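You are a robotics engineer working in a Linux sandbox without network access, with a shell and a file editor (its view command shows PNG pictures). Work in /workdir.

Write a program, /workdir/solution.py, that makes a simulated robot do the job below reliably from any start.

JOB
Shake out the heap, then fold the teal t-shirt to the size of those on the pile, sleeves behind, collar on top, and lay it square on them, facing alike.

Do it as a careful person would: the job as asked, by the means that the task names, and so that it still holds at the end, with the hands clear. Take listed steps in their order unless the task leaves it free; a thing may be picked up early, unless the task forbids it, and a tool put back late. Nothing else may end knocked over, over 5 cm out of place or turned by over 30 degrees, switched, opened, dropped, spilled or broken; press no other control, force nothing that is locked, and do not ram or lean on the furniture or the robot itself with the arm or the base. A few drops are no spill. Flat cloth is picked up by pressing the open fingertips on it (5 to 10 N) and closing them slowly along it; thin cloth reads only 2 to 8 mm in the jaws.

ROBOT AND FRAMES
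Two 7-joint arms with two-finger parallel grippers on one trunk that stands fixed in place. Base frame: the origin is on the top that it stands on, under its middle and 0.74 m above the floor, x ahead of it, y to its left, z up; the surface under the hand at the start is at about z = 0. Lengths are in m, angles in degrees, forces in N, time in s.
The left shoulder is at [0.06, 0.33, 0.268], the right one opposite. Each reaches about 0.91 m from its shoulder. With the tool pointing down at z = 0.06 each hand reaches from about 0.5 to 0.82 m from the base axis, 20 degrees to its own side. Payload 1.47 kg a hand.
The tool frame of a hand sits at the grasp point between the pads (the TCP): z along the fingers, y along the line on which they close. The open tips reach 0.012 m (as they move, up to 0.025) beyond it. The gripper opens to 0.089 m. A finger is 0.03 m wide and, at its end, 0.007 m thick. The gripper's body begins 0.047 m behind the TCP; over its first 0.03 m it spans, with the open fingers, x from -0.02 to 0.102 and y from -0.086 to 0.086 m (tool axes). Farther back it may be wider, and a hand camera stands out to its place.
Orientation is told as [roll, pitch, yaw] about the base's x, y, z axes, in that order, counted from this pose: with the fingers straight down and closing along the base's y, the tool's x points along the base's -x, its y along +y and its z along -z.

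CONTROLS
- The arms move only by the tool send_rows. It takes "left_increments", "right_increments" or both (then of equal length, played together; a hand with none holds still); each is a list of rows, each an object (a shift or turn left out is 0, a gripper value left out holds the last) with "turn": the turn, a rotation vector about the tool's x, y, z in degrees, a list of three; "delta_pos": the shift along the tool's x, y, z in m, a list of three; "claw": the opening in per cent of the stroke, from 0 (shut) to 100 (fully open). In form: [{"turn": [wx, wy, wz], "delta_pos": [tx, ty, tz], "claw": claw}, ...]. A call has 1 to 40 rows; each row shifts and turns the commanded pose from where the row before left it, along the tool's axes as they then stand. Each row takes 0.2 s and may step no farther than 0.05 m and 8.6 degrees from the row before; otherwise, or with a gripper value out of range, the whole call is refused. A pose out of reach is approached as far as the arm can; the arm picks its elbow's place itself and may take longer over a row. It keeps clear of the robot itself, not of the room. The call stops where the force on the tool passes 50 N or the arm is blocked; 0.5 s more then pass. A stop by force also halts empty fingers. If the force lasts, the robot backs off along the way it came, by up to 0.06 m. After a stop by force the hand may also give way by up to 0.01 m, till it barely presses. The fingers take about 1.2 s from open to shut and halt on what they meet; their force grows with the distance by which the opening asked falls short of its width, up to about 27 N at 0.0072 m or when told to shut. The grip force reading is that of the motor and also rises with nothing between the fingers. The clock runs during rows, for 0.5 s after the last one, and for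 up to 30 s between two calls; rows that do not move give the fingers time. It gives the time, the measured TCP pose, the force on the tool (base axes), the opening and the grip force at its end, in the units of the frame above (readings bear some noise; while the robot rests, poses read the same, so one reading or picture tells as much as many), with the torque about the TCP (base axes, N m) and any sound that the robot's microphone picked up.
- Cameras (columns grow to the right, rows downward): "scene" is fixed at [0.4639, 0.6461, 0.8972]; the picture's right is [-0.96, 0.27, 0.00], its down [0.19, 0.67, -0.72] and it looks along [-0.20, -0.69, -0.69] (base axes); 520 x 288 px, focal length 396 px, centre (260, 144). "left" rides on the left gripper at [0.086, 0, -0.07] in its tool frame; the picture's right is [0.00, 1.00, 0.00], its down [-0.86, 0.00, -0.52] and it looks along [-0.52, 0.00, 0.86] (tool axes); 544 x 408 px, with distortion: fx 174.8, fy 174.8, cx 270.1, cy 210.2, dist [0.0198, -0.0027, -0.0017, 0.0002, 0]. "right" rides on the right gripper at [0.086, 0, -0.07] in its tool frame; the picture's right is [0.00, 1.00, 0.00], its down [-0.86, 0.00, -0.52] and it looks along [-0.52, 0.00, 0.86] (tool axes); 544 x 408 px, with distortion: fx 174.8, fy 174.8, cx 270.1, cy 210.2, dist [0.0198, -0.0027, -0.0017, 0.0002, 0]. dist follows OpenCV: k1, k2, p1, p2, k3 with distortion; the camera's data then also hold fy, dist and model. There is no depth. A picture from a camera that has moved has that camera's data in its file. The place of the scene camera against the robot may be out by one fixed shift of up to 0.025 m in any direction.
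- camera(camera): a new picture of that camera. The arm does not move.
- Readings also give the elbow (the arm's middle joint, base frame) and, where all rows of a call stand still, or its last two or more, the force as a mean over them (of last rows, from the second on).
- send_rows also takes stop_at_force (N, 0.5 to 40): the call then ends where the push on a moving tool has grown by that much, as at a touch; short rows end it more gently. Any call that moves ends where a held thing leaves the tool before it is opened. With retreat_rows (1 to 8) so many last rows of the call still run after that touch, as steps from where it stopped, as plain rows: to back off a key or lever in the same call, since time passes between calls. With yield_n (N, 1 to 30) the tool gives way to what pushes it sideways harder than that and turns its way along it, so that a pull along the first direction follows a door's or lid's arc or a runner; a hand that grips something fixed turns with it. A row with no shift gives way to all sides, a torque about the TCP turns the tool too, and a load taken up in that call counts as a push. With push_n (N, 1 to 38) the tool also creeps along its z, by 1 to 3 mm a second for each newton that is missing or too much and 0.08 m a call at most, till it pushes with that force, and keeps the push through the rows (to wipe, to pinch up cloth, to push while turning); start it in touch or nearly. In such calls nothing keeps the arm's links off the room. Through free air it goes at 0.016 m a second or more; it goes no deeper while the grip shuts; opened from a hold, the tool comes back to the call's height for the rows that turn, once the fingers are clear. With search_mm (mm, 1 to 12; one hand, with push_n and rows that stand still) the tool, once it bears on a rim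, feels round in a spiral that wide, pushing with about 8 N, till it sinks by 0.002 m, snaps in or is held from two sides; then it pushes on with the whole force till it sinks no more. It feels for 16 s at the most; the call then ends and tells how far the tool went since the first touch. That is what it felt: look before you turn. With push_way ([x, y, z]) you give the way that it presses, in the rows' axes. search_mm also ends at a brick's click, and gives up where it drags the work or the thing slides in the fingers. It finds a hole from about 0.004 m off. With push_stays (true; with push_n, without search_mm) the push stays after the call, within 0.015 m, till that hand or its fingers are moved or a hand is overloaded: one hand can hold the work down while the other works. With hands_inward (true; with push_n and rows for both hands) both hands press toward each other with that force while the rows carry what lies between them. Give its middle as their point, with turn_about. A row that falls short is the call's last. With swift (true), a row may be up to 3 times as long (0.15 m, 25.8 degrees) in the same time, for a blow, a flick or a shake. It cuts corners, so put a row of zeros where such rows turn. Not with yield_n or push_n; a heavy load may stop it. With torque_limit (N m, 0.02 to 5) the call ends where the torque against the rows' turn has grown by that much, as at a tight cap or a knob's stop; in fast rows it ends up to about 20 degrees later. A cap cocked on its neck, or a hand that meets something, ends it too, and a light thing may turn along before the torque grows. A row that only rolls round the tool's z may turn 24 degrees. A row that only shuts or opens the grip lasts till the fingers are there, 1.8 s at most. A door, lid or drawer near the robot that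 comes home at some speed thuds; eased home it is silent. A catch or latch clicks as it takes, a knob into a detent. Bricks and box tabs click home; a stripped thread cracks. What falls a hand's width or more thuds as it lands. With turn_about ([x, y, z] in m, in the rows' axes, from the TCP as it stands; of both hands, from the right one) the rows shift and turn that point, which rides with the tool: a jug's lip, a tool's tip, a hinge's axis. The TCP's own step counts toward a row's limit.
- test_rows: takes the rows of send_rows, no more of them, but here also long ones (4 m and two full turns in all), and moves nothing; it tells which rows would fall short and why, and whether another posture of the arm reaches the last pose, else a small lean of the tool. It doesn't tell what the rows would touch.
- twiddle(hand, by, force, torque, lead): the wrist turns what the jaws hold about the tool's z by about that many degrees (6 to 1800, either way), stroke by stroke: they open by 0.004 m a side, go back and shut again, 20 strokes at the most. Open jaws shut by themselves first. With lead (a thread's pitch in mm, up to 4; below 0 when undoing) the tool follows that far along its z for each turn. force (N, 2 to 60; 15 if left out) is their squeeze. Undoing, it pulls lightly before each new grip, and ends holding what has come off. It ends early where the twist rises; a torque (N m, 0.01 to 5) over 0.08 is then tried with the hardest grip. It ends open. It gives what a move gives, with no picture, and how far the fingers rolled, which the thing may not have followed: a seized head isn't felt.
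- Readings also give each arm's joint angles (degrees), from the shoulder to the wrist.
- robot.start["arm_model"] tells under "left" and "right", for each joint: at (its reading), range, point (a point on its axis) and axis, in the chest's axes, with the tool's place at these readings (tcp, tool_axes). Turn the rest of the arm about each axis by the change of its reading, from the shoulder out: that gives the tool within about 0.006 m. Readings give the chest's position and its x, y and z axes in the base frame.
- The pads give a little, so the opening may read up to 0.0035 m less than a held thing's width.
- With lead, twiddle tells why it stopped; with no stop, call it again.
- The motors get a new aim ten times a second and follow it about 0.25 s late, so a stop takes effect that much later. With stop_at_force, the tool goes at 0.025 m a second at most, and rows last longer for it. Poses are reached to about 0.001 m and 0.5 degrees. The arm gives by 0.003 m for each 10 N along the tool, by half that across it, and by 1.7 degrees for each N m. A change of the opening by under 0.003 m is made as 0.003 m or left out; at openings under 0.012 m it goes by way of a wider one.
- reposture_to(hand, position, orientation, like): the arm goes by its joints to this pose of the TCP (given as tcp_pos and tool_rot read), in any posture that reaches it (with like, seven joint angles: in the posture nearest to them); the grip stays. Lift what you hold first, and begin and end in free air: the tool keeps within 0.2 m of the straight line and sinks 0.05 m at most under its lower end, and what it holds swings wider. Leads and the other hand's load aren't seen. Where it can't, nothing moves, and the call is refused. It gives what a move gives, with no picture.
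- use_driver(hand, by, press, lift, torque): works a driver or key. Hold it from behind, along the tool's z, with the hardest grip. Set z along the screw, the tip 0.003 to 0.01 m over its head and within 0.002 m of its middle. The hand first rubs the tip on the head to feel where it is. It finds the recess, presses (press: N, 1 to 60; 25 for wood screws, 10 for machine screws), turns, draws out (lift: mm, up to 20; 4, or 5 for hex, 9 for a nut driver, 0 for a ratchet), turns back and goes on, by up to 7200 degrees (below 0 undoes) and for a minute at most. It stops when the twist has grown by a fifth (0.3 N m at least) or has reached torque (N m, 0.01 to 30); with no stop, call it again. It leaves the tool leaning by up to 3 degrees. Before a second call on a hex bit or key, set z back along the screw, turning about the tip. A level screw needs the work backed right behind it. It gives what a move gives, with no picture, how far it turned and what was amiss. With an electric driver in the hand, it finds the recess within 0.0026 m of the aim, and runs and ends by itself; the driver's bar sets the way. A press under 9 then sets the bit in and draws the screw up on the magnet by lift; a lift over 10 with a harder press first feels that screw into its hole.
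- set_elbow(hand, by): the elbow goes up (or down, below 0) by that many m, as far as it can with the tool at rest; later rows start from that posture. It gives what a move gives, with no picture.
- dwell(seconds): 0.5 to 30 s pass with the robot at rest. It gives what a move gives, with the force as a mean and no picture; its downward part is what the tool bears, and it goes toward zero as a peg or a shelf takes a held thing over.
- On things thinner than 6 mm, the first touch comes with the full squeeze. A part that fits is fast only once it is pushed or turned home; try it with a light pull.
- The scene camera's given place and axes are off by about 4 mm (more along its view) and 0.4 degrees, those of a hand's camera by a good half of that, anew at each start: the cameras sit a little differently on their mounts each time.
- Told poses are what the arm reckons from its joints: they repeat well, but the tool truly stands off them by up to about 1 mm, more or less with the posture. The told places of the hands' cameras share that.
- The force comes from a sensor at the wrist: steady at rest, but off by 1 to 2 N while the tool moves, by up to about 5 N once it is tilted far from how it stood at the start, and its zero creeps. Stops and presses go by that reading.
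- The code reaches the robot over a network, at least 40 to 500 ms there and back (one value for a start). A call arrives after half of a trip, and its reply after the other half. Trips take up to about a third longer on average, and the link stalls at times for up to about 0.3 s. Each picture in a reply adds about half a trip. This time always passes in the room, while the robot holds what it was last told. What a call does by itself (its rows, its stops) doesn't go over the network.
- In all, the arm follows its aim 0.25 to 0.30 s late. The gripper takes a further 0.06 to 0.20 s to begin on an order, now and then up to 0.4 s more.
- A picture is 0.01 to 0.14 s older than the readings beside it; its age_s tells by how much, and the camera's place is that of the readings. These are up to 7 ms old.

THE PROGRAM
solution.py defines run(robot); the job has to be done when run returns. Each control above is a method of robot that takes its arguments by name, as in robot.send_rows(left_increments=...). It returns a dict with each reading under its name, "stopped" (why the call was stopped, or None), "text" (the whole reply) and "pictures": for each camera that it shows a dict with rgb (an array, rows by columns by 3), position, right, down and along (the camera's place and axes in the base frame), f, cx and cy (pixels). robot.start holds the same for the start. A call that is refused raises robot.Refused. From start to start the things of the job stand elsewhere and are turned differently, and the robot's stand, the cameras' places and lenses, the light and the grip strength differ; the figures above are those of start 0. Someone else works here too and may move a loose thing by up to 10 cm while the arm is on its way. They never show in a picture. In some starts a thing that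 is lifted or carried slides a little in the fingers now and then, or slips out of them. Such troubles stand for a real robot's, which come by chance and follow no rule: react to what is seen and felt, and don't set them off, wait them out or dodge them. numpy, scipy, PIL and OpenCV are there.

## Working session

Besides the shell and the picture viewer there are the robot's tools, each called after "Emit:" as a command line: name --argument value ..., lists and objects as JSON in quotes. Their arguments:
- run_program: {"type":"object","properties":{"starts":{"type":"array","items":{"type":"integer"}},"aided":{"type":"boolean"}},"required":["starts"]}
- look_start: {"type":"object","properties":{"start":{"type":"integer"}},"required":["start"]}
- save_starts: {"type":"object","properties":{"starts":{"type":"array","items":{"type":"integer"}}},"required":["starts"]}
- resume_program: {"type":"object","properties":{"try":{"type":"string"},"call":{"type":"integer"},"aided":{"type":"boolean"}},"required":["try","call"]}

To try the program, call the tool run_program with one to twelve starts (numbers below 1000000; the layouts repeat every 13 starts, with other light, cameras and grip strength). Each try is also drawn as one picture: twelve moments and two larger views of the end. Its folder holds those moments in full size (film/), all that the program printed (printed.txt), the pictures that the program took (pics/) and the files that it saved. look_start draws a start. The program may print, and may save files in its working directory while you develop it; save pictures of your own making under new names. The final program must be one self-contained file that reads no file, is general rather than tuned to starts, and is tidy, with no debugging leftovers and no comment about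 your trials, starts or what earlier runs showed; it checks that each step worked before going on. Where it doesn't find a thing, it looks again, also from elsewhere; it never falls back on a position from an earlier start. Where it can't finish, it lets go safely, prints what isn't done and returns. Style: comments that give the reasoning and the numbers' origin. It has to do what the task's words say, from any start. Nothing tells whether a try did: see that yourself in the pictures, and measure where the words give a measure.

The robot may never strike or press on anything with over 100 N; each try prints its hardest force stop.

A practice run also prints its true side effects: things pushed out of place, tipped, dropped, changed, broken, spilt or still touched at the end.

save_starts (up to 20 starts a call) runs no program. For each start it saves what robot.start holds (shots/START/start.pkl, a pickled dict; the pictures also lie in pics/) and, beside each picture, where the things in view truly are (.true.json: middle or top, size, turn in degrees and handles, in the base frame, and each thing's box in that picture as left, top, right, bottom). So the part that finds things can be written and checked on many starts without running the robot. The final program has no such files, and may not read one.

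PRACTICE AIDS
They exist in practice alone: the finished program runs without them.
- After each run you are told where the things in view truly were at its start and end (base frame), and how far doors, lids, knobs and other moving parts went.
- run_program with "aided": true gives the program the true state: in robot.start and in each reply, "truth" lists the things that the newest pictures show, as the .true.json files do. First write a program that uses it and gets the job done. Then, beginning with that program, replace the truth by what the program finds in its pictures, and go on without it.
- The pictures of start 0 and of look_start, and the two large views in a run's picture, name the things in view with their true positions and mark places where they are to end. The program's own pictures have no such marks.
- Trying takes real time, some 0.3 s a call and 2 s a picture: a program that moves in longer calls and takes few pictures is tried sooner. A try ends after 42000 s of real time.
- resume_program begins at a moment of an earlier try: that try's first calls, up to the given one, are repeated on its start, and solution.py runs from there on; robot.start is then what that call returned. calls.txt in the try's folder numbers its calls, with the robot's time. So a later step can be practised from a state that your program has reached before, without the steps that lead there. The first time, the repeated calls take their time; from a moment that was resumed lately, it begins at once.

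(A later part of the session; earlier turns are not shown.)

```bash
cd /workdir/dev; cat src/c_body.py
```

```text
# ---------------------------------------------------------------- moving the arms

def subdivide(waypoints, step, turn):
    """Poses along waypoints (... by m by 6), at most step m and turn degrees apart.

    All leading entries share the number of poses, so that two hands stay in time."""
    legs = np.diff(waypoints, axis=-2)
    need = np.maximum(np.linalg.norm(legs[..., :3], axis=-1) / step,
                      (np.abs(legs[..., 3]) + np.linalg.norm(legs[..., 4:], axis=-1)) / turn)
    counts = np.ceil(need.reshape(-1, need.shape[-1]).max(0) - 1e-6).astype(int)
    counts[-1] = max(counts[-1], 1)
    return np.concatenate([waypoints[..., i, None, :] + legs[..., i, None, :] * (np.arange(1, n + 1) / n)[:, None]
                           for i, n in enumerate(counts) if n], axis=-2)


def nearest(balls_a, balls_b):
    """Least gap between two arms' balls; leading axes broadcast."""
    squares = ((balls_a ** 2).sum(-1)[..., :, None] + (balls_b ** 2).sum(-1)[..., None, :]
               - 2 * balls_a @ balls_b.swapaxes(-1, -2))
    return (np.sqrt(np.maximum(squares, 0)) - Arm.WIDE_RADII[:, None] - Arm.WIDE_RADII).min((-1, -2))


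class Step:
    """One stretch of a hand's route: its choices and their drawbacks, in seconds.

    A route may begin with a fresh step, which brings an empty hand from anywhere, and from above,
    to one of the poses in choices (n by 6). In other steps (n by waypoints by 6) the hand turns
    evenly to the last waypoint's yaw and lean, which count from its bearing as it took the
    cloth. Waypoints that are places alone (n by waypoints by 3) leave the bearing as it is."""

    def __init__(self, choices, costs=0.0):
        self.choices = np.asarray(choices, float)
        self.costs = np.broadcast_to(costs, len(self.choices))
        self.fresh = self.choices.ndim == 2


STAY = Step(np.zeros((1, 0, 3)))
CLEAR = 0.09      # the height at which empty fingers travel, above the heap and the pile

# For each step the waypoints by hand; the least margin on the way; the cost; the postures in
# which fresh steps begin; and the balls of all postures on the way.
Plan = namedtuple("Plan", "legs margin cost starts swept")


class Routes:
    """The routes of one hand that are still in the running, step by step."""

    def __init__(self, body, hand, number):
        self.body, self.hand, self.arm, self.number = body, hand, body.arms[hand], number
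        self.now = body.margins(hand, body.joints(hand))[0]
        self.begin(body.joints(hand)[None], body.aim[hand][None], body.taken_at[hand][None], np.zeros(1))

    def begin(self, q, poses, taken, cost):
        self.start, self.q, self.last, self.taken, self.cost = q, q, poses, taken, cost
        self.margin = np.ones(len(q))
        self.balls = np.zeros((len(q), 0, len(Arm.RADII), 3), np.float32)
        self.waypoints = []

    def worth_trying(self, poses):
        """Which poses leave the wrist, 0.27 m behind the fingertips, in reach and free."""
        wrists = poses[:, :3] - 0.27 * pose_axes(poses)[:, :, 2]
        reach = np.linalg.norm(wrists - self.arm.points[0], axis=1)
        room = np.minimum.reduce([self.body.room.clearance(wrists, 0.045), reach - 0.17, 0.74 - reach])
        return room >= min(0, room.max() - 0.01)

    def descents(self, step):
        """Begins anew above each choice of a fresh step, with the elbow swung three ways: it
        creeps to one side as the hand goes on, and may have to set off from the other."""
        worth = self.worth_trying(step.choices)
        ends, costs = (np.repeat(a[worth], 3, 0) for a in (step.choices, step.costs))
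        rolls = np.tile(np.radians([0, -40, 40]), worth.sum())
        over = ends.copy()
        over[:, 2] = np.maximum(over[:, 2], CLEAR)
        q = self.arm.reach(over, rolls)
        travel = np.abs(q - self.body.joints(self.hand))
        # With the upper arm upright the robot cannot set its roll, which then moves no elbow.
        unsure = travel[:, 2] * np.exp(-(q[:, 1] / 0.12) ** 2)
        self.now = self.body.WANTED_MARGIN
        self.begin(q, over, ends, 0.5 * travel.max(1) + np.abs(rolls) + 10 * unsure)
        return np.stack([over, ends], 1), np.arange(len(q)), costs

    def ways(self, step):
        """Every route continued by every choice, from its last pose on; whose continuation
        each is, and what the choice costs."""
        if step.fresh:
            return self.descents(step)
        parent, choice = np.divmod(np.arange(len(self.q) * len(step.choices)), len(step.choices))
        last, ends = self.last[parent], step.choices[choice]
        ways = np.repeat(last[:, None], 1 + ends.shape[1], 1)
        ways[:, 1:, :3] = ends[..., :3]
        if ends.shape[2] == 6:
            taken, end = self.taken[parent], ends[:, -1]
            end = pose_from(end[:, :3], pose_axes(end) @ TOOL_DOWN @ pose_axes(taken), end[:, 3] + taken[:, 3])
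            ways[..., 3:] = np.linspace(last[:, 3:], end[:, 3:], ways.shape[1], axis=1)
        worth = self.worth_trying(ways[:, -1])
        return ways[worth], parent[worth], step.costs[choice[worth]]

    def extend(self, ways, parent, cost, paths, partner=None, standing=None):
        """Keeps the best continuations. partner is the path of the other hand's fingers where
        that hand moves too, standing the other arm's balls where it has to stay as it is."""
        body = self.body
        q, nimble = self.arm.follow(self.q[parent], paths)
        margin, balls = body.margins(self.hand, q)
        short = np.linalg.norm(balls[..., -1, :] + TIP * pose_axes(paths)[..., 2] - paths[..., :3], axis=-1)
        margin = np.minimum(margin, 0.03 - 5 * short)
        # A hand in a tight spot may leave it: the shortfall is forgiven at first, unless it grows.
        fade = body.fade(self.balls.shape[1] + np.arange(paths.shape[1]))
        margin = margin + max(0, body.WANTED_MARGIN - self.now) * fade * (margin > self.now - 0.001)
        if standing is not None:
            margin = np.minimum(margin, nearest(balls, standing))
        margin = margin.min(1)
        # Joint travel stands for time. Near a singular posture the joints race and the real
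        # arm may go another way than foreseen, so such routes are made dear.
        travel = np.abs(np.diff(np.concatenate([self.q[parent, None], q], 1), axis=1)).max(2).sum(1)
        cost = (cost + self.cost[parent] + body.penalty(margin) + travel / 1.5
                + 12 * np.maximum(0, 1 - nimble.min(1) / 0.035) ** 2 + 4 * (q[..., 5].min(1) < 0))
        if partner is not None:
            # Two hands that each keep to their side of the middle between them cannot meet.
            apart = paths[..., :3] - partner
            apart /= np.linalg.norm(apart, axis=-1, keepdims=True) + 1e-9
            near = balls[:, :, Arm.WRIST:] - (paths[..., None, :3] + partner[:, None]) / 2
            side = (np.einsum("ntbi,nti->ntb", near, apart) - Arm.RADII[Arm.WRIST:]).min((1, 2))
            cost += 30 * np.maximum(0, 0.01 - side)
        # A beginning that looks dear now may be the only one that can go on, so the best few are
        # kept for each swing of the elbow and each third of the last joint's range.
        order = np.argsort(cost)
        order = order[cost[order] < cost[order[0]] + 50]
        family = np.round(self.start[parent[order]][:, [2, 6]] / np.radians([40, 120])) @ [1, 3]
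        keep = np.concatenate([order[family == f][:self.number // len(set(family))] for f in set(family)])
        keep = keep[np.argsort(cost[keep])]
        old = parent[keep]
        self.waypoints = [w[old] for w in self.waypoints] + [ways[keep, 1:]]
        self.balls = np.concatenate([self.balls[old], balls[keep]], 1)
        self.margin = np.minimum(self.margin[old], margin[keep])
        self.start, self.taken = self.start[old], self.taken[old]
        self.q, self.last, self.cost = q[keep, -1], ways[keep, -1], cost[keep]


class Body:
    """The two arms: absolute poses, routes that are checked against the room, and pictures."""

    WANTED_MARGIN = 0.025    # more clearance than this earns a route nothing
    LEAST_MARGIN = 0.002

    def __init__(self, robot, room):
        self.robot, self.room = robot, room
        self.reading = dict(robot.start)
        chest = np.array(robot.start["chest position"])
        self.arms = {h: Arm(robot.start["arm_model"][h], chest) for h in HANDS}
        self.aim = {h: self.measured(h) for h in HANDS}
        self.taken_at = dict(self.aim)
        self.holding = set()
        self.rests = {h: self.possible_rests(h) for h in HANDS}

    def possible_rests(self, hand):
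        """The postures of rest, turned every way that the room allows, and their balls.

        An arm in a corner has few of them, so variations make up the number."""
        turns = np.radians(np.arange(-105, 106, 15))
        plain = np.repeat(Arm.RESTS, len(turns), 0)
        plain[:, 0] = np.tile(turns, len(Arm.RESTS))
        varied = Arm.RESTS[0] + np.random.default_rng(0).normal(0, [0.7, 0.3, 0.5, 0.2, 0.3, 0.3, 0.7], (3000, 7))
        q = np.vstack([plain, varied])
        margin, balls = self.margins(hand, q)
        fit = (margin > 0.01) & (balls[:, -1, 2] > 0.15)
        fit[len(plain):] &= np.cumsum(fit)[len(plain):] <= 24
        return q[fit], balls[fit]

    def measured(self, hand, near_yaw=0.0):
        turn = Rotation.from_euler("xyz", self.reading[hand + "_tool_rot"], degrees=True)
        axes = turn.as_matrix() @ TOOL_DOWN
        return pose_from(self.reading[hand + "_tcp_pos"] + TIP * axes[:, 2], axes, near_yaw)

    def joints(self, hand):
        return np.radians(self.reading[hand + "_joint angles"])

    def balls(self, hand):
        return self.arms[hand].balls(self.joints(hand))

    def gap(self, hand):
        return self.reading[hand + "_finger_gap"]

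    def force(self, hand):
        return np.array(self.reading[hand + "_wrist_force"])

    def clock(self):
        return self.reading["clock"]

    def picture(self, camera):
        return self.robot.camera(camera=camera)["pictures"][camera]

    # ---- checking routes

    def margins(self, hand, q):
        """The room that postures q leave, and their balls.

        Nearness to a joint's limit counts as lack of room, too: 1 degree as 2 mm."""
        arm = self.arms[hand]
        balls = arm.balls(q)
        spare = np.degrees(np.minimum(q - arm.limits[:, 0], arm.limits[:, 1] - q))
        spare[..., 3] = np.minimum(spare[..., 3], np.degrees(q[..., 3]) - 30)   # a stretched elbow

        def from_column(base):
            return from_segment(balls, [*base, 0], [*base, 0.30]) - 0.068 - Arm.RADII

        from_shoulder = np.linalg.norm(balls - balls[..., 1:2, :], axis=-1) - Arm.WIDE_RADII[1] - Arm.RADII
        # The fingers (the last ball) are meant to touch the table.
        gaps = [self.room.clearance(balls, Arm.RADII)[..., 1:], (balls[..., 2] - Arm.RADII + 0.01)[..., :-1],
                from_column(arm.base)[..., Arm.WRIST:], from_column(self.arms[OTHER[hand]].base) - 0.012,
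                from_shoulder[..., Arm.WRIST:], 0.002 * (spare - 4)]
        return np.minimum.reduce([g.min(-1) for g in gaps]), balls

    def penalty(self, margin):
        return (100 * np.maximum(0, self.WANTED_MARGIN - margin)
                + (margin < self.LEAST_MARGIN) * (100 - 1000 * margin))

    @staticmethod
    def fade(index):
        return np.clip(1.3 - 0.3 * index, 0, 1)

    def search(self, steps):
        """The best Plan through steps (by hand: a list for one, or two lists of equal length)."""
        hands = list(steps)
        routes = [Routes(self, h, 48 if len(steps[h]) > 9 else 18) for h in hands]
        for pair in zip(*steps.values()):
            ways, parents, costs = zip(*(r.ways(step) for r, step in zip(routes, pair)))
            longest = max(2, *(w.shape[1] for w in ways))
            ways = [np.pad(w, [(0, 0), (0, longest - w.shape[1]), (0, 0)], "edge") for w in ways]
            both = np.concatenate(ways)
            paths = subdivide(both, 0.06, 22)
            if any(step.fresh for step in pair):
                paths = np.concatenate([both[:, :1], paths], 1)
            paths = np.split(paths, [len(ways[0])])
            for i, hand in enumerate(hands):
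                # An idle, empty hand is not looked at here: it will make way.
                other = ({"partner": paths[1 - i][..., :3].mean(0)} if len(hands) == 2
                         else {"standing": self.balls(OTHER[hand])} if OTHER[hand] in self.holding else {})
                routes[i].extend(ways[i], parents[i], costs[i], paths[i], **other)
        if len(hands) == 1:
            # An idle arm needs some posture of rest that is clear of the whole route.
            idle = self.rests[OTHER[hands[0]]][1]
            between = np.array([nearest(balls[:, None], idle).min(0).max() for balls in routes[0].balls])
            between += OTHER[hands[0]] in self.holding
            total = routes[0].cost + self.penalty(between)
            picks = [np.argmin(total)]
            margin, cost = min(routes[0].margin[picks[0]], between[picks[0]]), total.min()
        else:
            a, b = routes
            between = np.array([nearest(balls, b.balls).min(1) for balls in a.balls])
            total = a.cost[:, None] + b.cost + self.penalty(between)
            picks = np.unravel_index(np.argmin(total), total.shape)
            margin, cost = min(a.margin[picks[0]], b.margin[picks[1]], between[picks]), total[picks]
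        chosen = list(zip(hands, routes, picks))
        legs = [{h: r.waypoints[k][i] for h, r, i in chosen} for k in range(len(routes[0].waypoints))]
        return Plan(legs, margin, cost, {h: r.start[i] for h, r, i in chosen if steps[h][0].fresh},
                    np.concatenate([r.balls[i] for _, r, i in chosen]))

    def plan(self, steps, what):
        """As search, but fails where even the best route has no room."""
        plan = self.search(steps)
        if plan.margin < self.LEAST_MARGIN:
            raise Failure(f"the arms have no room for {what}")
        return plan

    # ---- taking empty hands from posture to posture

    def joint_way(self, hand, start, goal, other):
        """Postures that lead on straight lines from start to goal, past the other arm's balls;
        None where none are found."""
        def margins(q):
            margin, balls = self.margins(hand, q)
            over_cloth = (balls[..., 2] - Arm.RADII)[..., Arm.WRIST:].min(-1) - 0.05
            return np.minimum.reduce([margin, over_cloth, nearest(balls, other)])

        if nearest(self.arms[hand].balls(goal), other) < self.LEAST_MARGIN:
            return None
        direct = margins(np.linspace(start, goal, 25))
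        # The way cannot be roomier than its ends.
        tight = max(0, self.WANTED_MARGIN - min(direct[0], direct[-1]))
        if direct.min() > min(0.012, self.WANTED_MARGIN - tight - 0.002):
            return [goal]
        # Otherwise two postures on the way are drawn in toward a rest, and shaken up.
        chance = np.random.default_rng(0)
        for count, shaking in ((300, 0.12), (900, 0.4)):
            shares = np.sort(chance.random((count, 2, 1)), 1) + chance.normal(0, 0.25, (count, 1, 7))
            via = start + np.clip(shares, 0, 1) * (goal - start)
            rests = Arm.RESTS[chance.integers(len(Arm.RESTS), size=(count, 1))]
            drawn_in = np.minimum(1, 1.5 * chance.random((count, 2, 1))) * [0, 1, 0, 1, 1, 1, 0]
            via += (rests - via) * drawn_in + chance.normal(0, shaking, (count, 1, 7))
            ways = np.concatenate([np.tile(start, (count, 1, 1)), via, np.tile(goal, (count, 1, 1))], 1)
            margin = margins(np.linspace(ways[:, :-1], ways[:, 1:], 10, axis=2)).min((1, 2))
            good = margin > min(self.LEAST_MARGIN, self.WANTED_MARGIN - tight - 0.001)
            if good.any():
                cost = np.abs(np.diff(ways, axis=1)).max(2).sum(1) + 3 * self.penalty(margin + tight)
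                return list(ways[good][np.argmin(cost[good]), 1:])
        return None

    def ranked_rests(self, hand, avoid):
        """Postures of rest, first those that are easy to get to and well clear of the balls in avoid."""
        now = self.joints(hand)
        q = self.rests[hand][0] + [0, 0, 0, 0, 0, 0, now[6] / 2]
        q = np.vstack([q[self.margins(hand, q)[0] > 0.01], self.rests[hand][0]])
        margin, balls = self.margins(hand, np.linspace(now, q, 7))
        apart = nearest(balls[-1, :, None], avoid).min(1)
        on_the_way = np.minimum(margin, nearest(balls, self.balls(OTHER[hand])))[1:].min(0)
        return q[np.argsort(np.abs(q - now).max(1) + self.penalty(np.minimum(margin[-1], apart))
                            + 30 * np.maximum(0, 0.1 - apart) + 2 * (on_the_way < 0.012))]

    def moves_for(self, order):
        """The postures that take the arms through order (pairs of hand and goal), or None."""
        at, moves = {h: self.joints(h) for h in HANDS}, []
        for hand, goal in order:
            if not np.array_equal(goal, at[hand]):
                way = self.joint_way(hand, at[hand], goal, self.arms[OTHER[hand]].balls(at[OTHER[hand]]))
                if way is None:
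                    return None
                at[hand], moves = goal, moves + [(hand, q) for q in way]
        return moves

    def moves_to(self, plan):
        """The postures that take the arms to where plan begins, and an idle arm out of its way."""
        goals = {h: plan.starts.get(h, self.joints(h)) for h in HANDS}
        rests = {}
        for hand in sorted(set(HANDS) - self.holding, key=lambda h: (h in plan.legs[0], h)):
            other = OTHER[hand]
            coming = self.arms[other].balls(np.linspace(self.joints(other), goals[other], 8))
            idle = hand not in plan.legs[0]
            rests[hand] = self.ranked_rests(hand, np.concatenate([coming, plan.swept]) if idle else coming)
            if idle and nearest(np.concatenate([coming, plan.swept]), self.balls(hand)).min() < 0.06:
                goals[hand] = rests[hand][0]
        # One arm goes after the other. Where they are in each other's way, one rests in between,
        # and if need be both.
        turns = [[(h, goals[h]), (OTHER[h], goals[OTHER[h]])] for h in HANDS]
        orders = turns + [[(turn[1][0], rests[turn[1][0]][0])] + turn for turn in turns if turn[1][0] in rests]
        chance = np.random.default_rng(0)
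        for k in range(40):
            resting = [(h, chance.choice(rests[h][:10 + k])) for h, _ in turns[k % 2] if h in rests]
            orders.append(resting[k % 3 == 0:] + turns[k // 2 % 2])
        found = []
        for k, order in enumerate(orders):
            found += [moves for moves in [self.moves_for(order)] if moves is not None]
            if found and (k >= 3 or len(found[-1]) <= 3):
                return min(found, key=len)
        raise Failure("the arms are in each other's way")

    def begin(self, plan):
        """Takes the arms to where plan begins. Should the robot choose another posture than the one
        asked for, the rest of the way is worked out anew."""
        if not any(all(self.reposture(hand, q) for hand, q in self.moves_to(plan)) for _ in range(3)):
            raise Failure("the arms do not take the postures asked for")
        for hand in plan.starts:
            self.aim[hand] = self.measured(hand, plan.legs[0][hand][-1, 3])

    def swing(self, hand, q):
        tip, tool = (a[0] for a in self.arms[hand].forward(q[None])[:2])
        self.reading.update(self.robot.reposture_to(
            hand=hand, position=(tip - TIP * tool[:, 2]).tolist(), like=np.degrees(q).tolist(),
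            orientation=Rotation.from_matrix(tool @ TOOL_DOWN).as_euler("xyz", degrees=True).tolist()))
        self.aim[hand] = self.measured(hand)
        return self.reading["stopped"]

    def reposture(self, hand, q, halvings=2):
        """Goes to posture q, and tells whether the arm stands so."""
        arm, before = self.arms[hand], self.joints(hand)
        try:
            stopped = self.swing(hand, q)
            if stopped:
                # The way back is the only one that is known to be free.
                with suppress(self.robot.Refused):
                    self.swing(hand, before)
                raise Failure(stopped)
        except self.robot.Refused:
            # The robot refuses a swing that strays far from the straight line. Its halves stray
            # less, and a quarter is short enough to be done in rows.
            if halvings:
                return all(self.reposture(hand, part, halvings - 1) for part in ((before + q) / 2, q))
            self.taken_at[hand] = np.zeros(6)
            goal = pose_from(*arm.forward(q[None])[:2], self.aim[hand][3])
            self.go(self.plan({hand: [Step([goal])]}, "a move").legs)
        return np.linalg.norm(self.balls(hand) - arm.balls(q), axis=1).max() < 0.04

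    # ---- sending rows

    def send(self, paths, openings=None, **options):
        """Plays poses, one a row. openings maps a hand to one opening in m, or one for each row."""
        count = len(next(iter(paths.values())))
        for first in range(0, count, 40):
            rows = {}
            for hand, path in paths.items():
                poses = np.vstack([self.aim[hand], path[first:first + 40]])
                back = pose_axes(poses).swapaxes(1, 2)
                tcp = poses[:, :3] - TIP * back[:, 2]
                shifts = (back[:-1] @ np.diff(tcp, axis=0)[..., None])[..., 0]
                turns = Rotation.from_matrix(back[:-1] @ back[1:].swapaxes(1, 2)).as_rotvec(degrees=True)
                rows[hand] = [{"delta_pos": s.tolist(), "turn": t.tolist()} for s, t in zip(shifts, turns)]
                if openings and hand in openings:
                    for row, opening in zip(rows[hand], np.broadcast_to(openings[hand], count)[first:]):
                        row["claw"] = float(np.clip(100 * opening / STROKE, 0, 100))
                self.aim[hand] = poses[-1]
            reply = self.robot.send_rows(**{h + "_increments": r for h, r in rows.items()}, **options)
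            self.reading.update(reply)
            stopped = reply["stopped"]
            for hand in paths:
                now = self.measured(hand, self.aim[hand][3])
                short = np.linalg.norm((now - self.aim[hand])[:3])
                if short > 0.02 and "push_n" not in options:
                    stopped = stopped or f"the {hand} hand fell short of its goal"
                # Under load the arm gives way, so there the pose asked for is the better guess.
                if stopped or "push_n" in options or short > 0.01 or np.linalg.norm(self.force(hand)) < 3:
                    self.aim[hand] = now
            if stopped:
                return stopped
        return None

    def move(self, legs, openings=None, speed=0.22, rest=0, **options):
        """Goes through the waypoints of legs at speed (m/s), then stands still for rest rows."""
        hands = list(legs[0])
        ways = {h: self.aim[h][None] for h in hands}
        for leg in legs:
            count = len(next(iter(leg.values())))
            ways = {h: np.vstack([way, leg[h] if h in leg else way[[-1] * count]]) for h, way in ways.items()}
        ways = np.array(list(ways.values()))
        swift = speed > 0.225
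        # A row lasts 0.2 s, and may turn by 8.6 degrees (a swift one by 25.8).
        paths = subdivide(ways, speed * 0.2, 20 if swift else 8.2)
        if swift:
            # Half steps at both ends, so that the hand sets off and arrives gently.
            first, last = (ways[:, :1] + paths[:, :1]) / 2, paths[:, -1:]
            before = paths[:, -2:-1] if paths.shape[1] > 1 else first
            paths = np.concatenate([first, paths[:, :-1], (before + last) / 2, last], 1)
            options["swift"] = True
        paths = np.concatenate([paths] + [paths[:, -1:]] * rest, 1)
        return self.send(dict(zip(hands, paths)), openings, **options)

    def go(self, legs, openings=None, **options):
        """As move, for moves that nothing should stop."""
        stopped = self.move(legs, openings, **options)
        if stopped:
            raise Failure(stopped)

    def grip(self, openings):
        """Only opens or shuts; such a row lasts till the fingers are there."""
        self.send({h: self.aim[h][None] for h in openings}, openings)
```

```bash
cd /workdir/sim; cat ops.py | head -120; grep -n "def spread" -A14 f4.py
```

```text
from hands import *
def ens(seed):
    r=np.random.RandomState(seed); lu=lambda a,b:np.exp(r.uniform(np.log(a),np.log(b)))
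    params(c=r.uniform(.013,.018),comp=lu(.01,.05) if GRID else lu(.008,.025),shear=lu(.015,.1),mu=r.uniform(.3,.7),mut=r.uniform(.35,.7),mup=r.uniform(.4,.8),k=280); return r
def ptxt(): return 'c%.0f k%.3f s%.2f u%.2f t%.2f'%(PAR['c']*1e4,PAR['comp'],PAR['shear'],PAR['mu'],PAR['mut'])
def bend(P,p,n,r):
    """valley fold: what lies beyond p along n goes over an axis at height r"""
    n=np.r_[n,0]/np.linalg.norm(n); s=(P-np.r_[p,0])@n+np.pi*r*.4; a=np.clip(s/(.8*r),0,np.pi); rest=np.maximum(s-.8*np.pi*r,0); q=r-P[:,2]; k=s>0
    Q=P+np.outer(q*np.sin(a)-rest-s,n); Q[:,2]=r-q*np.cos(a); return np.where(k[:,None],Q,P)
def ideal(W=.18,taper=.005,fold=None,up=True,at=(.4,-.25),off=0):
    """collar at x=at[0]-.21, hem toward +x"""
    reset(face=-1,at=(0,0)); P=state().astype(float)
    P=bend(P,(-.16,W/2+.003+off),(taper,.36),.005); P=bend(P,(-.16,-W/2-.003+off),(taper,-.36),.0075)
    if fold: P=bend(P,(fold-.21,0),(1,0),.0155)
    if up: P=P*[1,-1,-1]; P[:,2]+=.001-P[:,2].min()
    reset(P+np.r_[at,0]); wait(.6)
def clamp(name,xy,yaw,depth=.04):
    """flat fingers pointing along yaw with their tips at xy; pose: heading=yaw, lean 0"""
    p=np.r_[xy[:2],.001,yaw,0,0]; R=axes(p); r=[]
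    for s in np.arange(0,depth,.011):
        for y in(-.012,0,.012): Ls=layers(p[:3]+R@[-s,y,0]); r+=[(-s,y,z-p[2],(len(Ls)/2-k)*PAR['th']+.012,t,*w) for k,(z,t,w) in enumerate(Ls)]
    r=np.array(r); h=S.hands[name]=dict(pose=p,mid=p,aim=p,loc=r[:,:3].copy(),tri=r[:,4].astype(int),w=r[:,5:],at=p[:3]+r[:,:3]@R.T)
    for f in np.linspace(0,1,10): h['loc'][:,2]=r[:,2]*(1-f)+f*r[:,3]; tick()
def carry(toward,hang,lift_pitch=0,end_pitch=0,peel=1,o=None,tag=''):
    """the held packet reaches hang toward heading toward; lifts, lays on a pile centred afterwards"""
    p=pos('R'); d=dirv(toward); q=p[:2]+d*hang*peel
    move(.14,R=[(*(.4*p[:2]+.6*q),hang*.6,0,*(-d*lift_pitch/2)),(*q,hang+.09,0,*(-d*lift_pitch))]); wait(.6); S.fixed=[box([*q,0],np.eye(3),[1,1,.051],.014,PAR['mup'])]
    if o is not None: o.append(picture(size=(.32,.32),px=.0024,el=0,az=toward+90,text=tag))
    move(.1,R=[(*q,hang+.06),(*(q-d*hang/2),hang/2+.07,0,*(-d*(lift_pitch+end_pitch)/2)),(*(q-d*hang),.07,0,*(-d*end_pitch))]); release()
    at=(X[:,:2].min(0)+X[:,:2].max(0))/2; d=judge(at,0)
    if o is not None: o.append(picture(at,(.32,.32),px=.0024,az=90,rect=pile(at,0),text=jtxt(d)))
    return d
def hoist(depth,z,widest=.37,mid=.42,shake=1,slack=.015):
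    l,r=pos('L'),pos('R'); w=np.linalg.norm(l-r); tl,tr=np.array([mid-w/2,-depth,z]),np.array([mid+w/2,-depth,z]); turn=-np.degrees(np.arctan2(*(r-l)[1::-1]))
    move(.3,L=[(*(.6*l+.4*tl)[:2],.2,.4*turn),(*tl,turn)],R=[(*(.6*r+.4*tr)[:2],.2,.4*turn),(*tr,turn)])
    move(.04,2.5,L=[(mid-widest/2,)],R=[(mid+widest/2,)]); w=pos('R')[0]-pos('L')[0]-slack; move(.05,L=[(mid-w/2,)],R=[(mid+w/2,)])
    if shake: both(.3,*[(depth-.06,z-.01),(depth,z)]*2)
def both(sp,*P,R=None):
    f=lambda n,P:[(pos(n)[0],-p[0],p[1])+((S.hands[n]['aim'][3]-S.hands[n].get('yaw0',S.hands[n]['aim'][3]),0,p[2]) if len(p)>2 else ()) for p in P]
    move(sp,L=f('L',P),R=f('R',R or P))
def near_side(): return 1 if where(.1,.2)[1]<where(-.1,.2)[1] else -1
def head(u,v): d=where(u+.02*0,v)-where(u-np.sign(u)*.05,v); return np.degrees(np.arctan2(d[1],d[0]))
def flip():
    s=near_side(); pinch(L=(where(s*.125,.06),head(s*.125,.06)),R=(where(s*.132,.40),head(s*.132,.4)))
    hoist(.42,.395); both(.03,(.42,.372)); wait(.5); both(.18,(.35,.31),(.16,.11),(.06,.012)); release()
def doubleback(W=.173,extra=.012,taper=.013):
    s=near_side(); x=W/2+.006; pinch(L=(where(s*x,.048),head(s*x,.06)),R=(where(s*(x-taper),.40),head(s*x,.4)))
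    hang=.235+x; h=W+extra; st=.11+hang-h; hoist(st,hang+.035,.38); both(.03,(st,hang+.012)); wait(.5)
    way=lambda g:[(st-.065,hang-.05),(.11+(h-g)/2,g),(.11+(h+g)/2-.06,.045),(.11+(h+g)/2+.005,.015,35)]
    both(.12,*way(h),R=way(h-2*taper)); release()
def strip():
    P=state(); a,b=P[:,0].min(),P[:,0].max(); E=np.array([np.percentile(P[np.abs(P[:,0]-x)<.01,1],(0,100)) for x in a+(b-a)*np.linspace(.12,.92,30)])
    return a,b,np.median(E[:15,1]-E[:15,0]),E.mean(),where(0,.02)[1]-E[:15].mean()
def judge(at,turn):
    """turn: heading collar->fold"""
    z,t,m,R=zbuf(at,(.5,.5),.002,az=turn); k=t>=0; y,x=(np.argwhere(k).T-125)*.002
    (cx,cy),(a,b),ang=cv2.minAreaRect(np.c_[x,y].astype(np.float32)); ang%=180
    if 45<ang<135: a,b=b,a
    ang=(ang+45)%90-45; u,v=np.abs(m[...,0]),m[...,1]; fr=k&(t<NT//2); r=np.hypot(u,v); col=fr&(r<.06)
    d=dict(w=b,l=a,fill=k.sum()*4e-6/(a*b),edge=np.abs(np.abs([x.min(),x.max(),y.min(),y.max()])-[.1145,.1145,.0945,.0945]).max(),ang=ang,top=z.max(),h90=np.percentile(z[k],90)-.05,
      col=col.sum()*4e-6/.0047,off=(np.argwhere(col)[:,0].mean()-125)*.002-cy if col.any() else 1,slv=(k&(u>.145+.1*v)).sum()*.04,
      face=min((fr&(u<.07)&(v>.03)&(v<.2)).sum()*4e-6/(.14*.17),1),cx=cx,cy=cy)
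    d['ok']=abs(b-.189)<.025 and abs(a-.229)<.025 and d['edge']<.025 and d['col']>.75 and abs(d['off'])<.02 and d['slv']<15 and d['face']>.88 and d['fill']>.83
    d['shape']=abs(b-.189)<.027 and d['col']>.75 and abs(d['off'])<.02 and d['slv']<15 and d['face']>.88 and d['fill']>.84 and abs(ang)<9
    return d
def jtxt(d): return '%s %.0fx%.0f f%.2f e%.0f h%.0f\nc%.2f o%.0f s%.0f F%.2f'%('OK' if d['ok'] else '--',d['w']*1e3,d['l']*1e3,d['fill'],d['edge']*1e3,d['top']*1e3,d['col'],d['off']*1e3,d['slv'],d['face'])
def summary(name,ds): print(name,'ok %d shape %d/%d'%(sum(d['ok'] for d in ds),sum(d['shape'] for d in ds),len(ds)),' '.join('%s %.0f±%.0f'%(k,np.mean([d[k] for d in ds])*s,np.std([d[k] for d in ds])*s) for k,s in dict(w=1e3,l=1e3,fill=100,top=1e3,h90=1e3,off=1e3,cx=1e3,cy=1e3,yc=1e3,yh=1e3,hang=1e3).items() if k in ds[0]))
def ridge(op=.04,most=9,fold=.227,pitch=0,o=None,err=0):
    a,b,w,y,_=strip(); pinch(R=((a+fold,y+err),0,op,most)); hang=fold-op/2; p=pos('R')
    move(.14,R=[(*p[:2],hang+.085)]); wait(.6); at=p[:2]+[hang-(hang-.028)/2,0]; rect=pile(at,0)
    if o is not None: o.append(picture(size=(.32,.32),el=0,az=-90))
    move(.1,R=[(*p[:2],hang+.06),(p[0]+hang/2,p[1],hang/2+.07,0,pitch/2,0),(p[0]+hang,p[1],.08,0,pitch,0)]); release()
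    d=judge(at,0)
    if o is not None: o.append(picture(at,(.32,.32),az=90,rect=rect,text=jtxt(d)))
    return d
def crease(s,x,xh,r,op=.034):
    n=lambda:r.normal(0,.003,3); pinch(L=(where(s*x,.048)+n(),90,op),R=(where(s*xh,.40)+n(),90,op))
def first(s,W,taper,r,start,end,o=None):
    """full lift, laid without turning over, from depth start to end"""
    x=W/2+.006; crease(s,x,x-taper,r); hang=.235+x; g=np.sign(end-start); hoist(start,hang+.035,.38,shake=0); both(.05,(start,hang+.012)); wait(.5)
    both(.16,(start+g*.07,hang-.05),(end-g*.15,.15),(end-g*.065,.06),(end,.015,g*35)); release()
def second(s,W,taper,r,h=.16,back=.15,drag=0,pitch=35):
    x=W/2+.006; crease(s,x,x-taper,r); l,q=pos('L'),pos('R'); g=np.sign(l[1]-where(0,.05)[1])
    way=lambda p,e:[(p[0]+e,p[1]-g*b,z,0,0,-g*a) for b,z,a in((.35*back,.65*h,0),(back,h,0),(.065-drag,.06,0),(-.012-drag,.015,pitch))]
    move(.14,L=way(l,-.002),R=way(q,.002)); release()
def stxt(): return 'w%.3f c%.3f h%.3f'%(strip()[2],strip()[4],X[:,2].max())
def second1(s,W,taper,r,h=.15,back=.12,drag=.005,pitch=35):
    x=W/2+.006; n=lambda:r.normal(0,.003,3); g=np.sign(where(s*x,.048)[1]-where(0,.05)[1])
    pinch(L=(where(s*x,.048)+n(),90,.034,9,0,-g),R=(where(s*(x-taper),.40)+n(),90,.034,9,0,-g)); l,q=pos('L'),pos('R')
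    way=lambda p,e:[(p[0]+e,p[1]-g*b,z,0,0,-g*a) for b,z,a in((.35*back,.65*h,0),(back,h,0),(.06-drag,.06,0),(-drag,.015,pitch))]
    move(.14,L=way(l,-.003),R=way(q,.003)); release()
def half(s):
    P=state(); c=where(0,.1); g=np.sign(where(s*.05,.1)[1]-c[1]); return [round(1e3*((P[np.abs(P[:,0]-where(0,v)[0])<.012,1]-where(0,v)[1])*g).max()) for v in(.06,.2,.4)]
10:def spread(xy,yaw,a=.04,b=.089,most=9,lim=2.5,floor=.051):
11-    th=PAR['th']; p=np.r_[xy,floor,yaw,0,0]; R=axes(p); H=[]
12-    for n,s in zip('LR',(-1,1)):
13-        rows=[]
14-        for y in(-.012,0,.012):
15-            Ls=layers(p[:3]+R@[s*(a/2+.003),y,0]); rows+=[(s*(a/2+.003),y,z-floor,len(Ls)-1-k,t,*w) for k,(z,t,w) in enumerate(Ls[:most])]
16-        r=np.array(rows).reshape(-1,8); S.hands[n]=h=dict(pose=p,mid=p,aim=p,loc=r[:,:3].copy(),tri=r[:,4].astype(int),w=r[:,5:],at=p[:3]+r[:,:3]@R.T,r=r,gap=0); H.append((h,s))
17-    def slip(step):
18-        for h,s in H:
19-            f=-(h['F']@R[:,0])*s if 'F' in h else 0; h['loc'][:,0]+=s*(step if f<lim else -.0004)
20-        tick()
21-    for f in np.linspace(0,1,25)[1:]:
22-        for h,s in H: h['loc'][:,2]=h['r'][:,2]*(1-f)+f*np.minimum(h['r'][:,3]*th,h['r'][:,2])
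23-        slip(0)
24-    for _ in range(40): slip((b-a)/80)
```

```bash
cd /workdir/runs; grep -v "plan what" 015_start49/log.txt | cut -c1-150 | sed -n 8,40p; echo; grep -n -B12 "no room for laying" 015_start46/log.txt | cut -c1-190; grep -n -B9 "no room for spreading" 015_start40/log.txt | cut -c1-120
```

```text
[10] t=12.4 real=30 repost | L (0.145 0.231 0.281) F[-0.1, -0.7, -0.4] g40.0
[11] t=14.8 real=35 repost | R (0.235 0.492 0.300) F[0.2, 0.0, -0.5] g40.4
    view cloth=A0.024 print0 seen=1.000 | h (0.358 0.344 0.001) (0.378 0.295 0.002) (0.361 0.188 0.001) (0.295 0.339 0.001) n (0.346 0.266 0.044) open
    match cloth=A0.024 print0 match=(0.200 0.363 0.000) -151.1 side1 s0.27 0.03 0.99 0.51 0.00 0.00
[14] t=19.5 real=50 repost | R (0.256 0.771 0.187) F[0.1, -0.1, 0.0] g40.4
[15] t=21.6 real=61 repost | L (0.353 0.361 0.114) F[0.1, -0.1, 0.3] g40.0
[16] t=22.6 real=85 | L (0.351 0.362 0.041) F[0.0, -0.7, 2.4] g40.0
[17] t=25.9 real=211 | L (0.351 0.362 0.038) F[2.5, 0.0, 8.3] g9.2
[18] t=29.7 real=324 | L (0.194 0.593 0.498) F[0.0, 0.1, -1.6] g5.6
[19] t=32.5 real=389 | L (0.194 0.593 0.502) F[-0.3, -0.1, -1.3] g5.6
    hung  | h (0.158 0.624 0.324) (0.182 0.565 0.279) (0.131 0.559 0.257) (0.126 0.628 0.316) n (0.131 0.532 0.355) open 0.12 top 0.512
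[20] t=36.3 real=511 | L (0.149 0.124 0.043) F[0.4, -1.1, 4.7] g5.2
    trailed  | h (0.131 0.256 0.004) (0.189 0.271 0.002) (0.165 0.231 0.001) (0.095 0.225 0.002) n (0.207 0.151 0.004) open 0.21 top 0.061
[21] t=38.9 real=622 repost | R (0.161 0.579 0.301) F[0.2, -0.1, -0.1] g40.4
[23] t=42.4 real=792 repost | R (0.392 0.850 0.281) F[0.1, 0.4, -0.2] g40.4
[25] t=44.0 real=868 repost | R (0.251 0.850 0.281) F[0.0, 0.0, -0.2] g40.4
    FAILED why=the shirt stays tangled
[27] t=45.4 real=931 | L (0.149 0.123 0.043) F[0.3, 0.9, 8.1] g22.4
[28] t=47.5 real=980 | L (0.149 0.149 0.103) F[-0.1, 0.2, 0.7] g23.2
[29] t=48.7 real=983 | L (0.149 0.150 0.103) F[-0.1, 0.3, 0.9] g40.0
[30] t=51.0 real=992 repost | L (0.436 0.331 0.186) F[0.0, -0.1, 0.1] g40.0
[31] t=52.8 real=997 repost | R (0.235 0.553 0.281) F[0.4, -0.2, -0.3] g40.4
[32] t=55.8 real=1003 repost | L (0.235 0.294 0.300) F[0.3, -0.4, 0.1] g40.0
    view cloth=A0.029 print0 seen=0.840 | h (0.138 0.269 0.002) (0.202 0.282 0.002) (0.173 0.244 0.001) (0.096 0.236 0.001) n (0.209 0.157 0.004) open
[35] t=57.5 real=1008 repost | L (0.165 0.192 0.300) F[0.1, 0.0, 0.1] g40.0
[36] t=58.8 real=1011 repost | R (0.165 0.399 0.268) F[0.4, -0.7, -0.5] g40.4
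    view cloth=A0.030 print0 seen=1.000 | h (0.138 0.269 0.002) (0.202 0.282 0.002) (0.173 0.244 0.001) (0.096 0.236 0.001) n (0.209 0.157 0.004) open
    match cloth=A0.030 print0 match=(0.314 0.271 0.000) -10.8 side-1 s0.29 0.00 0.75 0.68 0.02 0.00
[39] t=65.0 real=1028 repost | L (0.234 0.187 0.113) F[0.1, 0.3, 0.2] g40.0
[40] t=67.3 real=1033 repost | R (0.251 0.701 0.187) F[0.5, -0.1, -0.2] g40.4
[41] t=68.5 real=1053 | L (0.234 0.187 0.039) F[-0.4, -0.3, 0.7] g40.0
[42] t=71.7 real=1181 | L (0.237 0.188 0.032) F[0.7, -1.1, 9.7] g5.2
[43] t=75.0 real=1256 | L (0.176 0.507 0.504) F[-0.8, -0.3, -2.3] g2.4

177-[143] t=299.0 real=6571 repost | R (0.182 0.622 0.115) F[-0.1, -0.2, -0.6] g40.1
178-[144] t=300.3 real=6586 | L (0.176 0.293 0.037) F[0.5, -0.4, -0.1] g34.0 | R (0.181 0.622 0.034) F[-0.6, -0.3, -0.3] g34.0
179-[145] t=303.7 real=6709 | L (0.174 0.296 0.031) F[0.7, -0.6, 7.4] g3.2 | R (0.181 0.620 0.028) F[-0.6, -0.7, 8.6] g3.6
180-[146] t=306.5 real=6807 | L (0.402 0.302 0.386) F[0.2, 0.1, -0.7] g3.2 | R (0.413 0.630 0.384) F[-0.2, 0.1, -0.4] g3.2
181-[147] t=308.7 real=6882 | L (0.402 0.270 0.389) F[-0.3, -1.7, -0.8] g3.2 | R (0.413 0.660 0.389) F[-0.5, 1.7, -0.5] g3.2
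182-    stretched width=0.365 site=[0.47  0.403] start=0.411
183-    plan what=laying the shirt down margin=0.002 cost=109.779 cpu 25
184-    plan what=laying the shirt down margin=-0.016 cost=129.422 cpu 25
185-    plan what=laying the shirt down margin=-0.022 cost=353.995 cpu 26
186-    plan what=laying the shirt down margin=0.002 cost=109.516 cpu 26
187-    plan what=laying the shirt down margin=-0.016 cost=128.902 cpu 26
188-    plan what=laying the shirt down margin=-0.022 cost=354.983 cpu 27
189:    FAILED why=the arms have no room for laying the shirt down
156-    flap top=True
157-    plan what=spreading the shirt margin=-0.011 cost=135.301 cpu 22
158-    plan what=spreading the shirt margin=-0.008 cost=132.061 cpu 23
159-    plan what=spreading the shirt margin=-0.008 cost=133.230 cpu 25
160-    plan what=spreading the shirt margin=-0.008 cost=133.096 cpu 26
161-    plan what=spreading the shirt margin=-0.009 cost=137.652 cpu 27
162-    plan what=spreading the shirt margin=-0.008 cost=136.823 cpu 28
163-    plan what=spreading the shirt margin=-0.009 cost=135.027 cpu 29
164-    plan what=spreading the shirt margin=-0.009 cost=134.529 cpu 30
165:    FAILED why=the arms have no room for spreading the shirt
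```

```bash
cd /workdir/sim; ls *.py | tr '\n' ' '; grep -l "trail\|def hang\|heap" *.py; cat hands.py | cut -c1-220; grep -n "^def " cloth.py | cut -c1-150
```

```text
c1.py c10.py c2.py c3.py c4.py c5.py c6.py c7.py c8.py c9.py cloth.py d1.py d2.py d3.py d4.py d5.py d6.py d7.py d8.py d9.py e1.py e2.py f1.py f2.py f3.py f4.py f5.py f6.py f7.py f8.py hands.py jit.py ops.py phys.py tj.py from cloth import *
import time,multiprocessing as mp
def dirv(a): return np.array([np.cos(np.radians(a)),np.sin(np.radians(a))])
def axes(p):
    """pose = x,y,z of the tips, heading of the closing line, lean vector (where the fingers point)"""
    return (Rot.from_rotvec([p[5],-p[4],0],degrees=True)*Rot.from_euler('z',p[3],degrees=True)).as_matrix()
def layers(xy):
    """cloth under a point, top first: (z, triangle, weights)"""
    P=X[:,:3][TRI]; b,c,p=P[:,1,:2]-P[:,0,:2],P[:,2,:2]-P[:,0,:2],np.asarray(xy)[:2]-P[:,0,:2]; cr=lambda a,b:a[:,0]*b[:,1]-a[:,1]*b[:,0]
    d=cr(b,c)+1e-14; u,v=cr(p,c)/d,cr(b,p)/d; W=np.c_[1-u-v,u,v]
    return sorted([(P[t,:,2]@W[t],t,W[t]) for t in np.flatnonzero(W.min(1)>0)],key=lambda h:-h[0])
class S: hands={}; fixed=[]; clock=0; force={}
def reset(x=None,face=1,at=(.4,-.25),turn=0):
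    """turn: heading of collar->hem"""
    if x is None:
        d=dirv(turn); x=np.c_[np.add(at,np.outer(UV[:,1]-.21,d)+np.outer(UV[:,0]*face,[-d[1],d[0]])),.001+(1+face*PANEL)*PAR['th']/2]
    X[:,:3]=x[:,:3]; D[:]=0; S.hands={}; S.fixed=[]; FRESH[0]=1; TICK[0]+=3
def state(): return X[:,:3].copy()
def where(u,v,panel=1):
    k=np.argsort(np.linalg.norm(UV-[u,v],axis=1)+(PANEL==-panel))[:5]; A=np.c_[UV[k]-[u,v],np.ones(5)]
    return np.linalg.lstsq(A,X[k,:3],rcond=None)[0][2]
def box(c,R,half,r,mu,vel=(0,0,0)): return np.array([[*c,0],[*R[:,0],0],[*R[:,1],0],[*R[:,2],0],[*np.maximum(np.subtract(half,r),0),0],[*vel,0],[r,(r+.002)**2,mu,0]])
def pile(at,turn,top=.05):
    R=axes([0,0,0,turn,0,0]); S.fixed=[box([*at,0],R,[.1145,.0945,top+.001],.014,PAR['mup'])]
    return np.array([np.r_[at,top]+R@[a*.1145,b*.0945,0] for a,b in((-1,-1),(-1,1),(1,1),(1,-1))])
def tick(dt=.02):
    n=0; steps=round(dt/.001); B=list(S.fixed)
    for h in S.hands.values():
        h['mid']=h['mid']+(h['aim']-h['mid'])*min(1,dt/.07); h['pose']=h['pose']+(h['mid']-h['pose'])*min(1,dt/.07)
        R=axes(h['pose']); P=h['pose'][:3]+h['loc']@R.T; k=slice(n,n+len(P)); n+=len(P); h['k']=k
        AI[k]=TRI[h['tri']]; AD[k,0,:3]=h['w']; AD[k,0,3]=.5; AD[k,1,:3]=h['at']; AD[k,2,:3]=(P-h['at'])/(NS*steps); AD[k,3]=0; h['at']=P
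        if h.get('solid'):
            C=[h['pose'][:3]+R@[s*(h['gap']/2+.0055),0,.035] for s in(-1,1)]; C0=h.get('C',C); h['C']=C
            B+=[box(c0,R,[.006,.015,.036],.006,h['solid'],(c-c0)/(NS*steps)) for c,c0 in zip(C,C0)]
        if h.get('fingers') and 'fz' in h:
            Q=R@Rot.from_euler('x',-np.arctan(h['slant'])).as_matrix()
            C=[h['pose'][:3]+R@[s*(h['gap']/2+.007),0,z+.012*abs(Q[2,1])*0]+Q@[0,0,.04] for s,z in zip((-1,1),h['fz'])]; C0=h.get('C',C); h['C']=C
            B+=[box(c0,Q,[.007,.016,.04],.006,h['fingers'],(c-c0)/(NS*steps)) for c,c0 in zip(C,C0)]
            c=h['pose'][:3]+Q@[0,0,.097]; c0=h.get('C2',c); h['C2']=c; B+=[box(c0,Q,[.05,.02,.02],.008,.3,(c-c0)/(NS*steps))]
    NA[0]=n; NB[0]=len(B); STEPS[0]=steps
    if B: BOX[:len(B)]=B
    advance(); S.clock+=dt
    for h in S.hands.values(): h['F']=-AD[h['k'],3,:3].sum(0)/(NS*steps)*PAR['rho']*AREA/NV/DT**2
def wait(t):
    for _ in range(round(t/.02)): tick()
def pinch(**hs):
    """name=(xy, heading of closing line, opening=.034, most layers=9, floor=0, slide=0)"""
    th=PAR['th']; new=[]
    for name,a in hs.items():
        xy,yaw,op,most,floor,slide,slant=(*a,*(0,0,.034,9,0,0,0)[len(a):]); p=np.r_[xy[:2],floor+.001,yaw,0,0]; R=axes(p); rows=[]; half=op/2+.002
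        for s in np.r_[np.arange(half,.007,-.011),-np.arange(half,.007,-.011)]:
            for y in np.array((-.012,0,.012))[:1+2*(half-abs(s)>=.02*slant)]+slant*(half-abs(s)-.015):
                Ls=layers(p[:3]+R@[s,y,0]); n=min(most,len(Ls))
                rows+=[(s,y,z-p[2],n-1-k,len(Ls)-n,t,*w) for k,(z,t,w) in enumerate(Ls[:n])]
        r=np.array(rows).reshape(-1,9); base=(r[:,4].max() if len(r) else 0)*th
        h=S.hands[name]=dict(pose=p,mid=p,aim=p,loc=r[:,:3].copy(),tri=r[:,5].astype(int),w=r[:,6:],at=p[:3]+r[:,:3]@R.T,r=r,half=half,base=base,gap=(r[:,3].max()+1)*2*th if len(r) else 0); new.append((h,p,slide*half*np.
    for f in np.linspace(0,1,7)[1:]:
        for h,_,_ in new: h['loc']=h['r'][:,:3]*(1-f)+tent(h,0)*f
        tick()
    for f in np.linspace(0,1,21)[1:]:
        for h,p,sl in new: h['loc']=tent(h,f); h['pose']=h['mid']=h['aim']=p+sl*(1-np.cos(f*np.pi/2))
        tick()
    wait(.06)
def tent(h,f):
    s,y,_,k=h['r'].T[:4]; c,n=np.cos(f*np.pi/2),np.sin(f*np.pi/2); th=PAR['th']
    return np.c_[s*c+np.sign(s)*(k+1.3)*th*n,y,(h['half']-abs(s))*n+k*th*c+h['base']]
def move(speed=.2,stop=None,**ways):
    """name=[poses]; short poses keep the rest; headings are given as turns since the pinch"""
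    for k in range(len(next(iter(ways.values())))):
        A={n:S.hands[n]['aim'] for n in ways}; B={}
        for n,w in ways.items():
            h=S.hands[n]; h.setdefault('yaw0',h['aim'][3]); B[n]=np.r_[w[k],A[n][len(w[k]):]]
            if len(w[k])>3: B[n][3]+=h['yaw0']
        t=max(max(np.linalg.norm((B[n]-A[n])[:3])/speed,np.linalg.norm((B[n]-A[n])[3:])/60) for n in ways)
        for f in np.linspace(0,1,max(1,round(t/.02))+1)[1:]:
            for n in ways: S.hands[n]['aim']=A[n]+f*(B[n]-A[n])
            tick()
            if stop and max(np.linalg.norm(S.hands[n]['F'][:2]) for n in ways)>stop:
                for n in ways: S.hands[n]['aim']=S.hands[n]['mid']
                return
def release(*names,rest=.5):
    wait(.24)
    for n in names or list(S.hands): del S.hands[n]
    wait(rest)
def pos(n): return S.hands[n]['aim'][:3].copy()
def _call(a): return _f(*a) if isinstance(a,tuple) else _f(a)
def pmap(f,args):
    global _f; _f=f; t=time.time()
    with mp.get_context('fork').Pool(2) as p: r=p.map(_call,list(args),1)
    print('took %.0f s'%(time.time()-t)); return r
10:def mesh():
27:def _edges():
36:def put(a,dt=np.float32): a=np.asarray(a); r=arr(a.shape,dt); r[:]=a; return r
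53:def tris():
58:def broad():
78:def narrow():
102:def forces():
117:def sub():
150:def advance():
160:def params(**kw):
168:def raster():
176:def zbuf(centre,size,px=.002,az=0,el=90):
183:def picture(centre=None,size=(.54,.44),px=.002,az=0,el=90,text='',rect=None):
193:def sheet(ims,cols=6,name='/workdir/dev/m.png'):
199:def _cuts():
211:def cuts():
```

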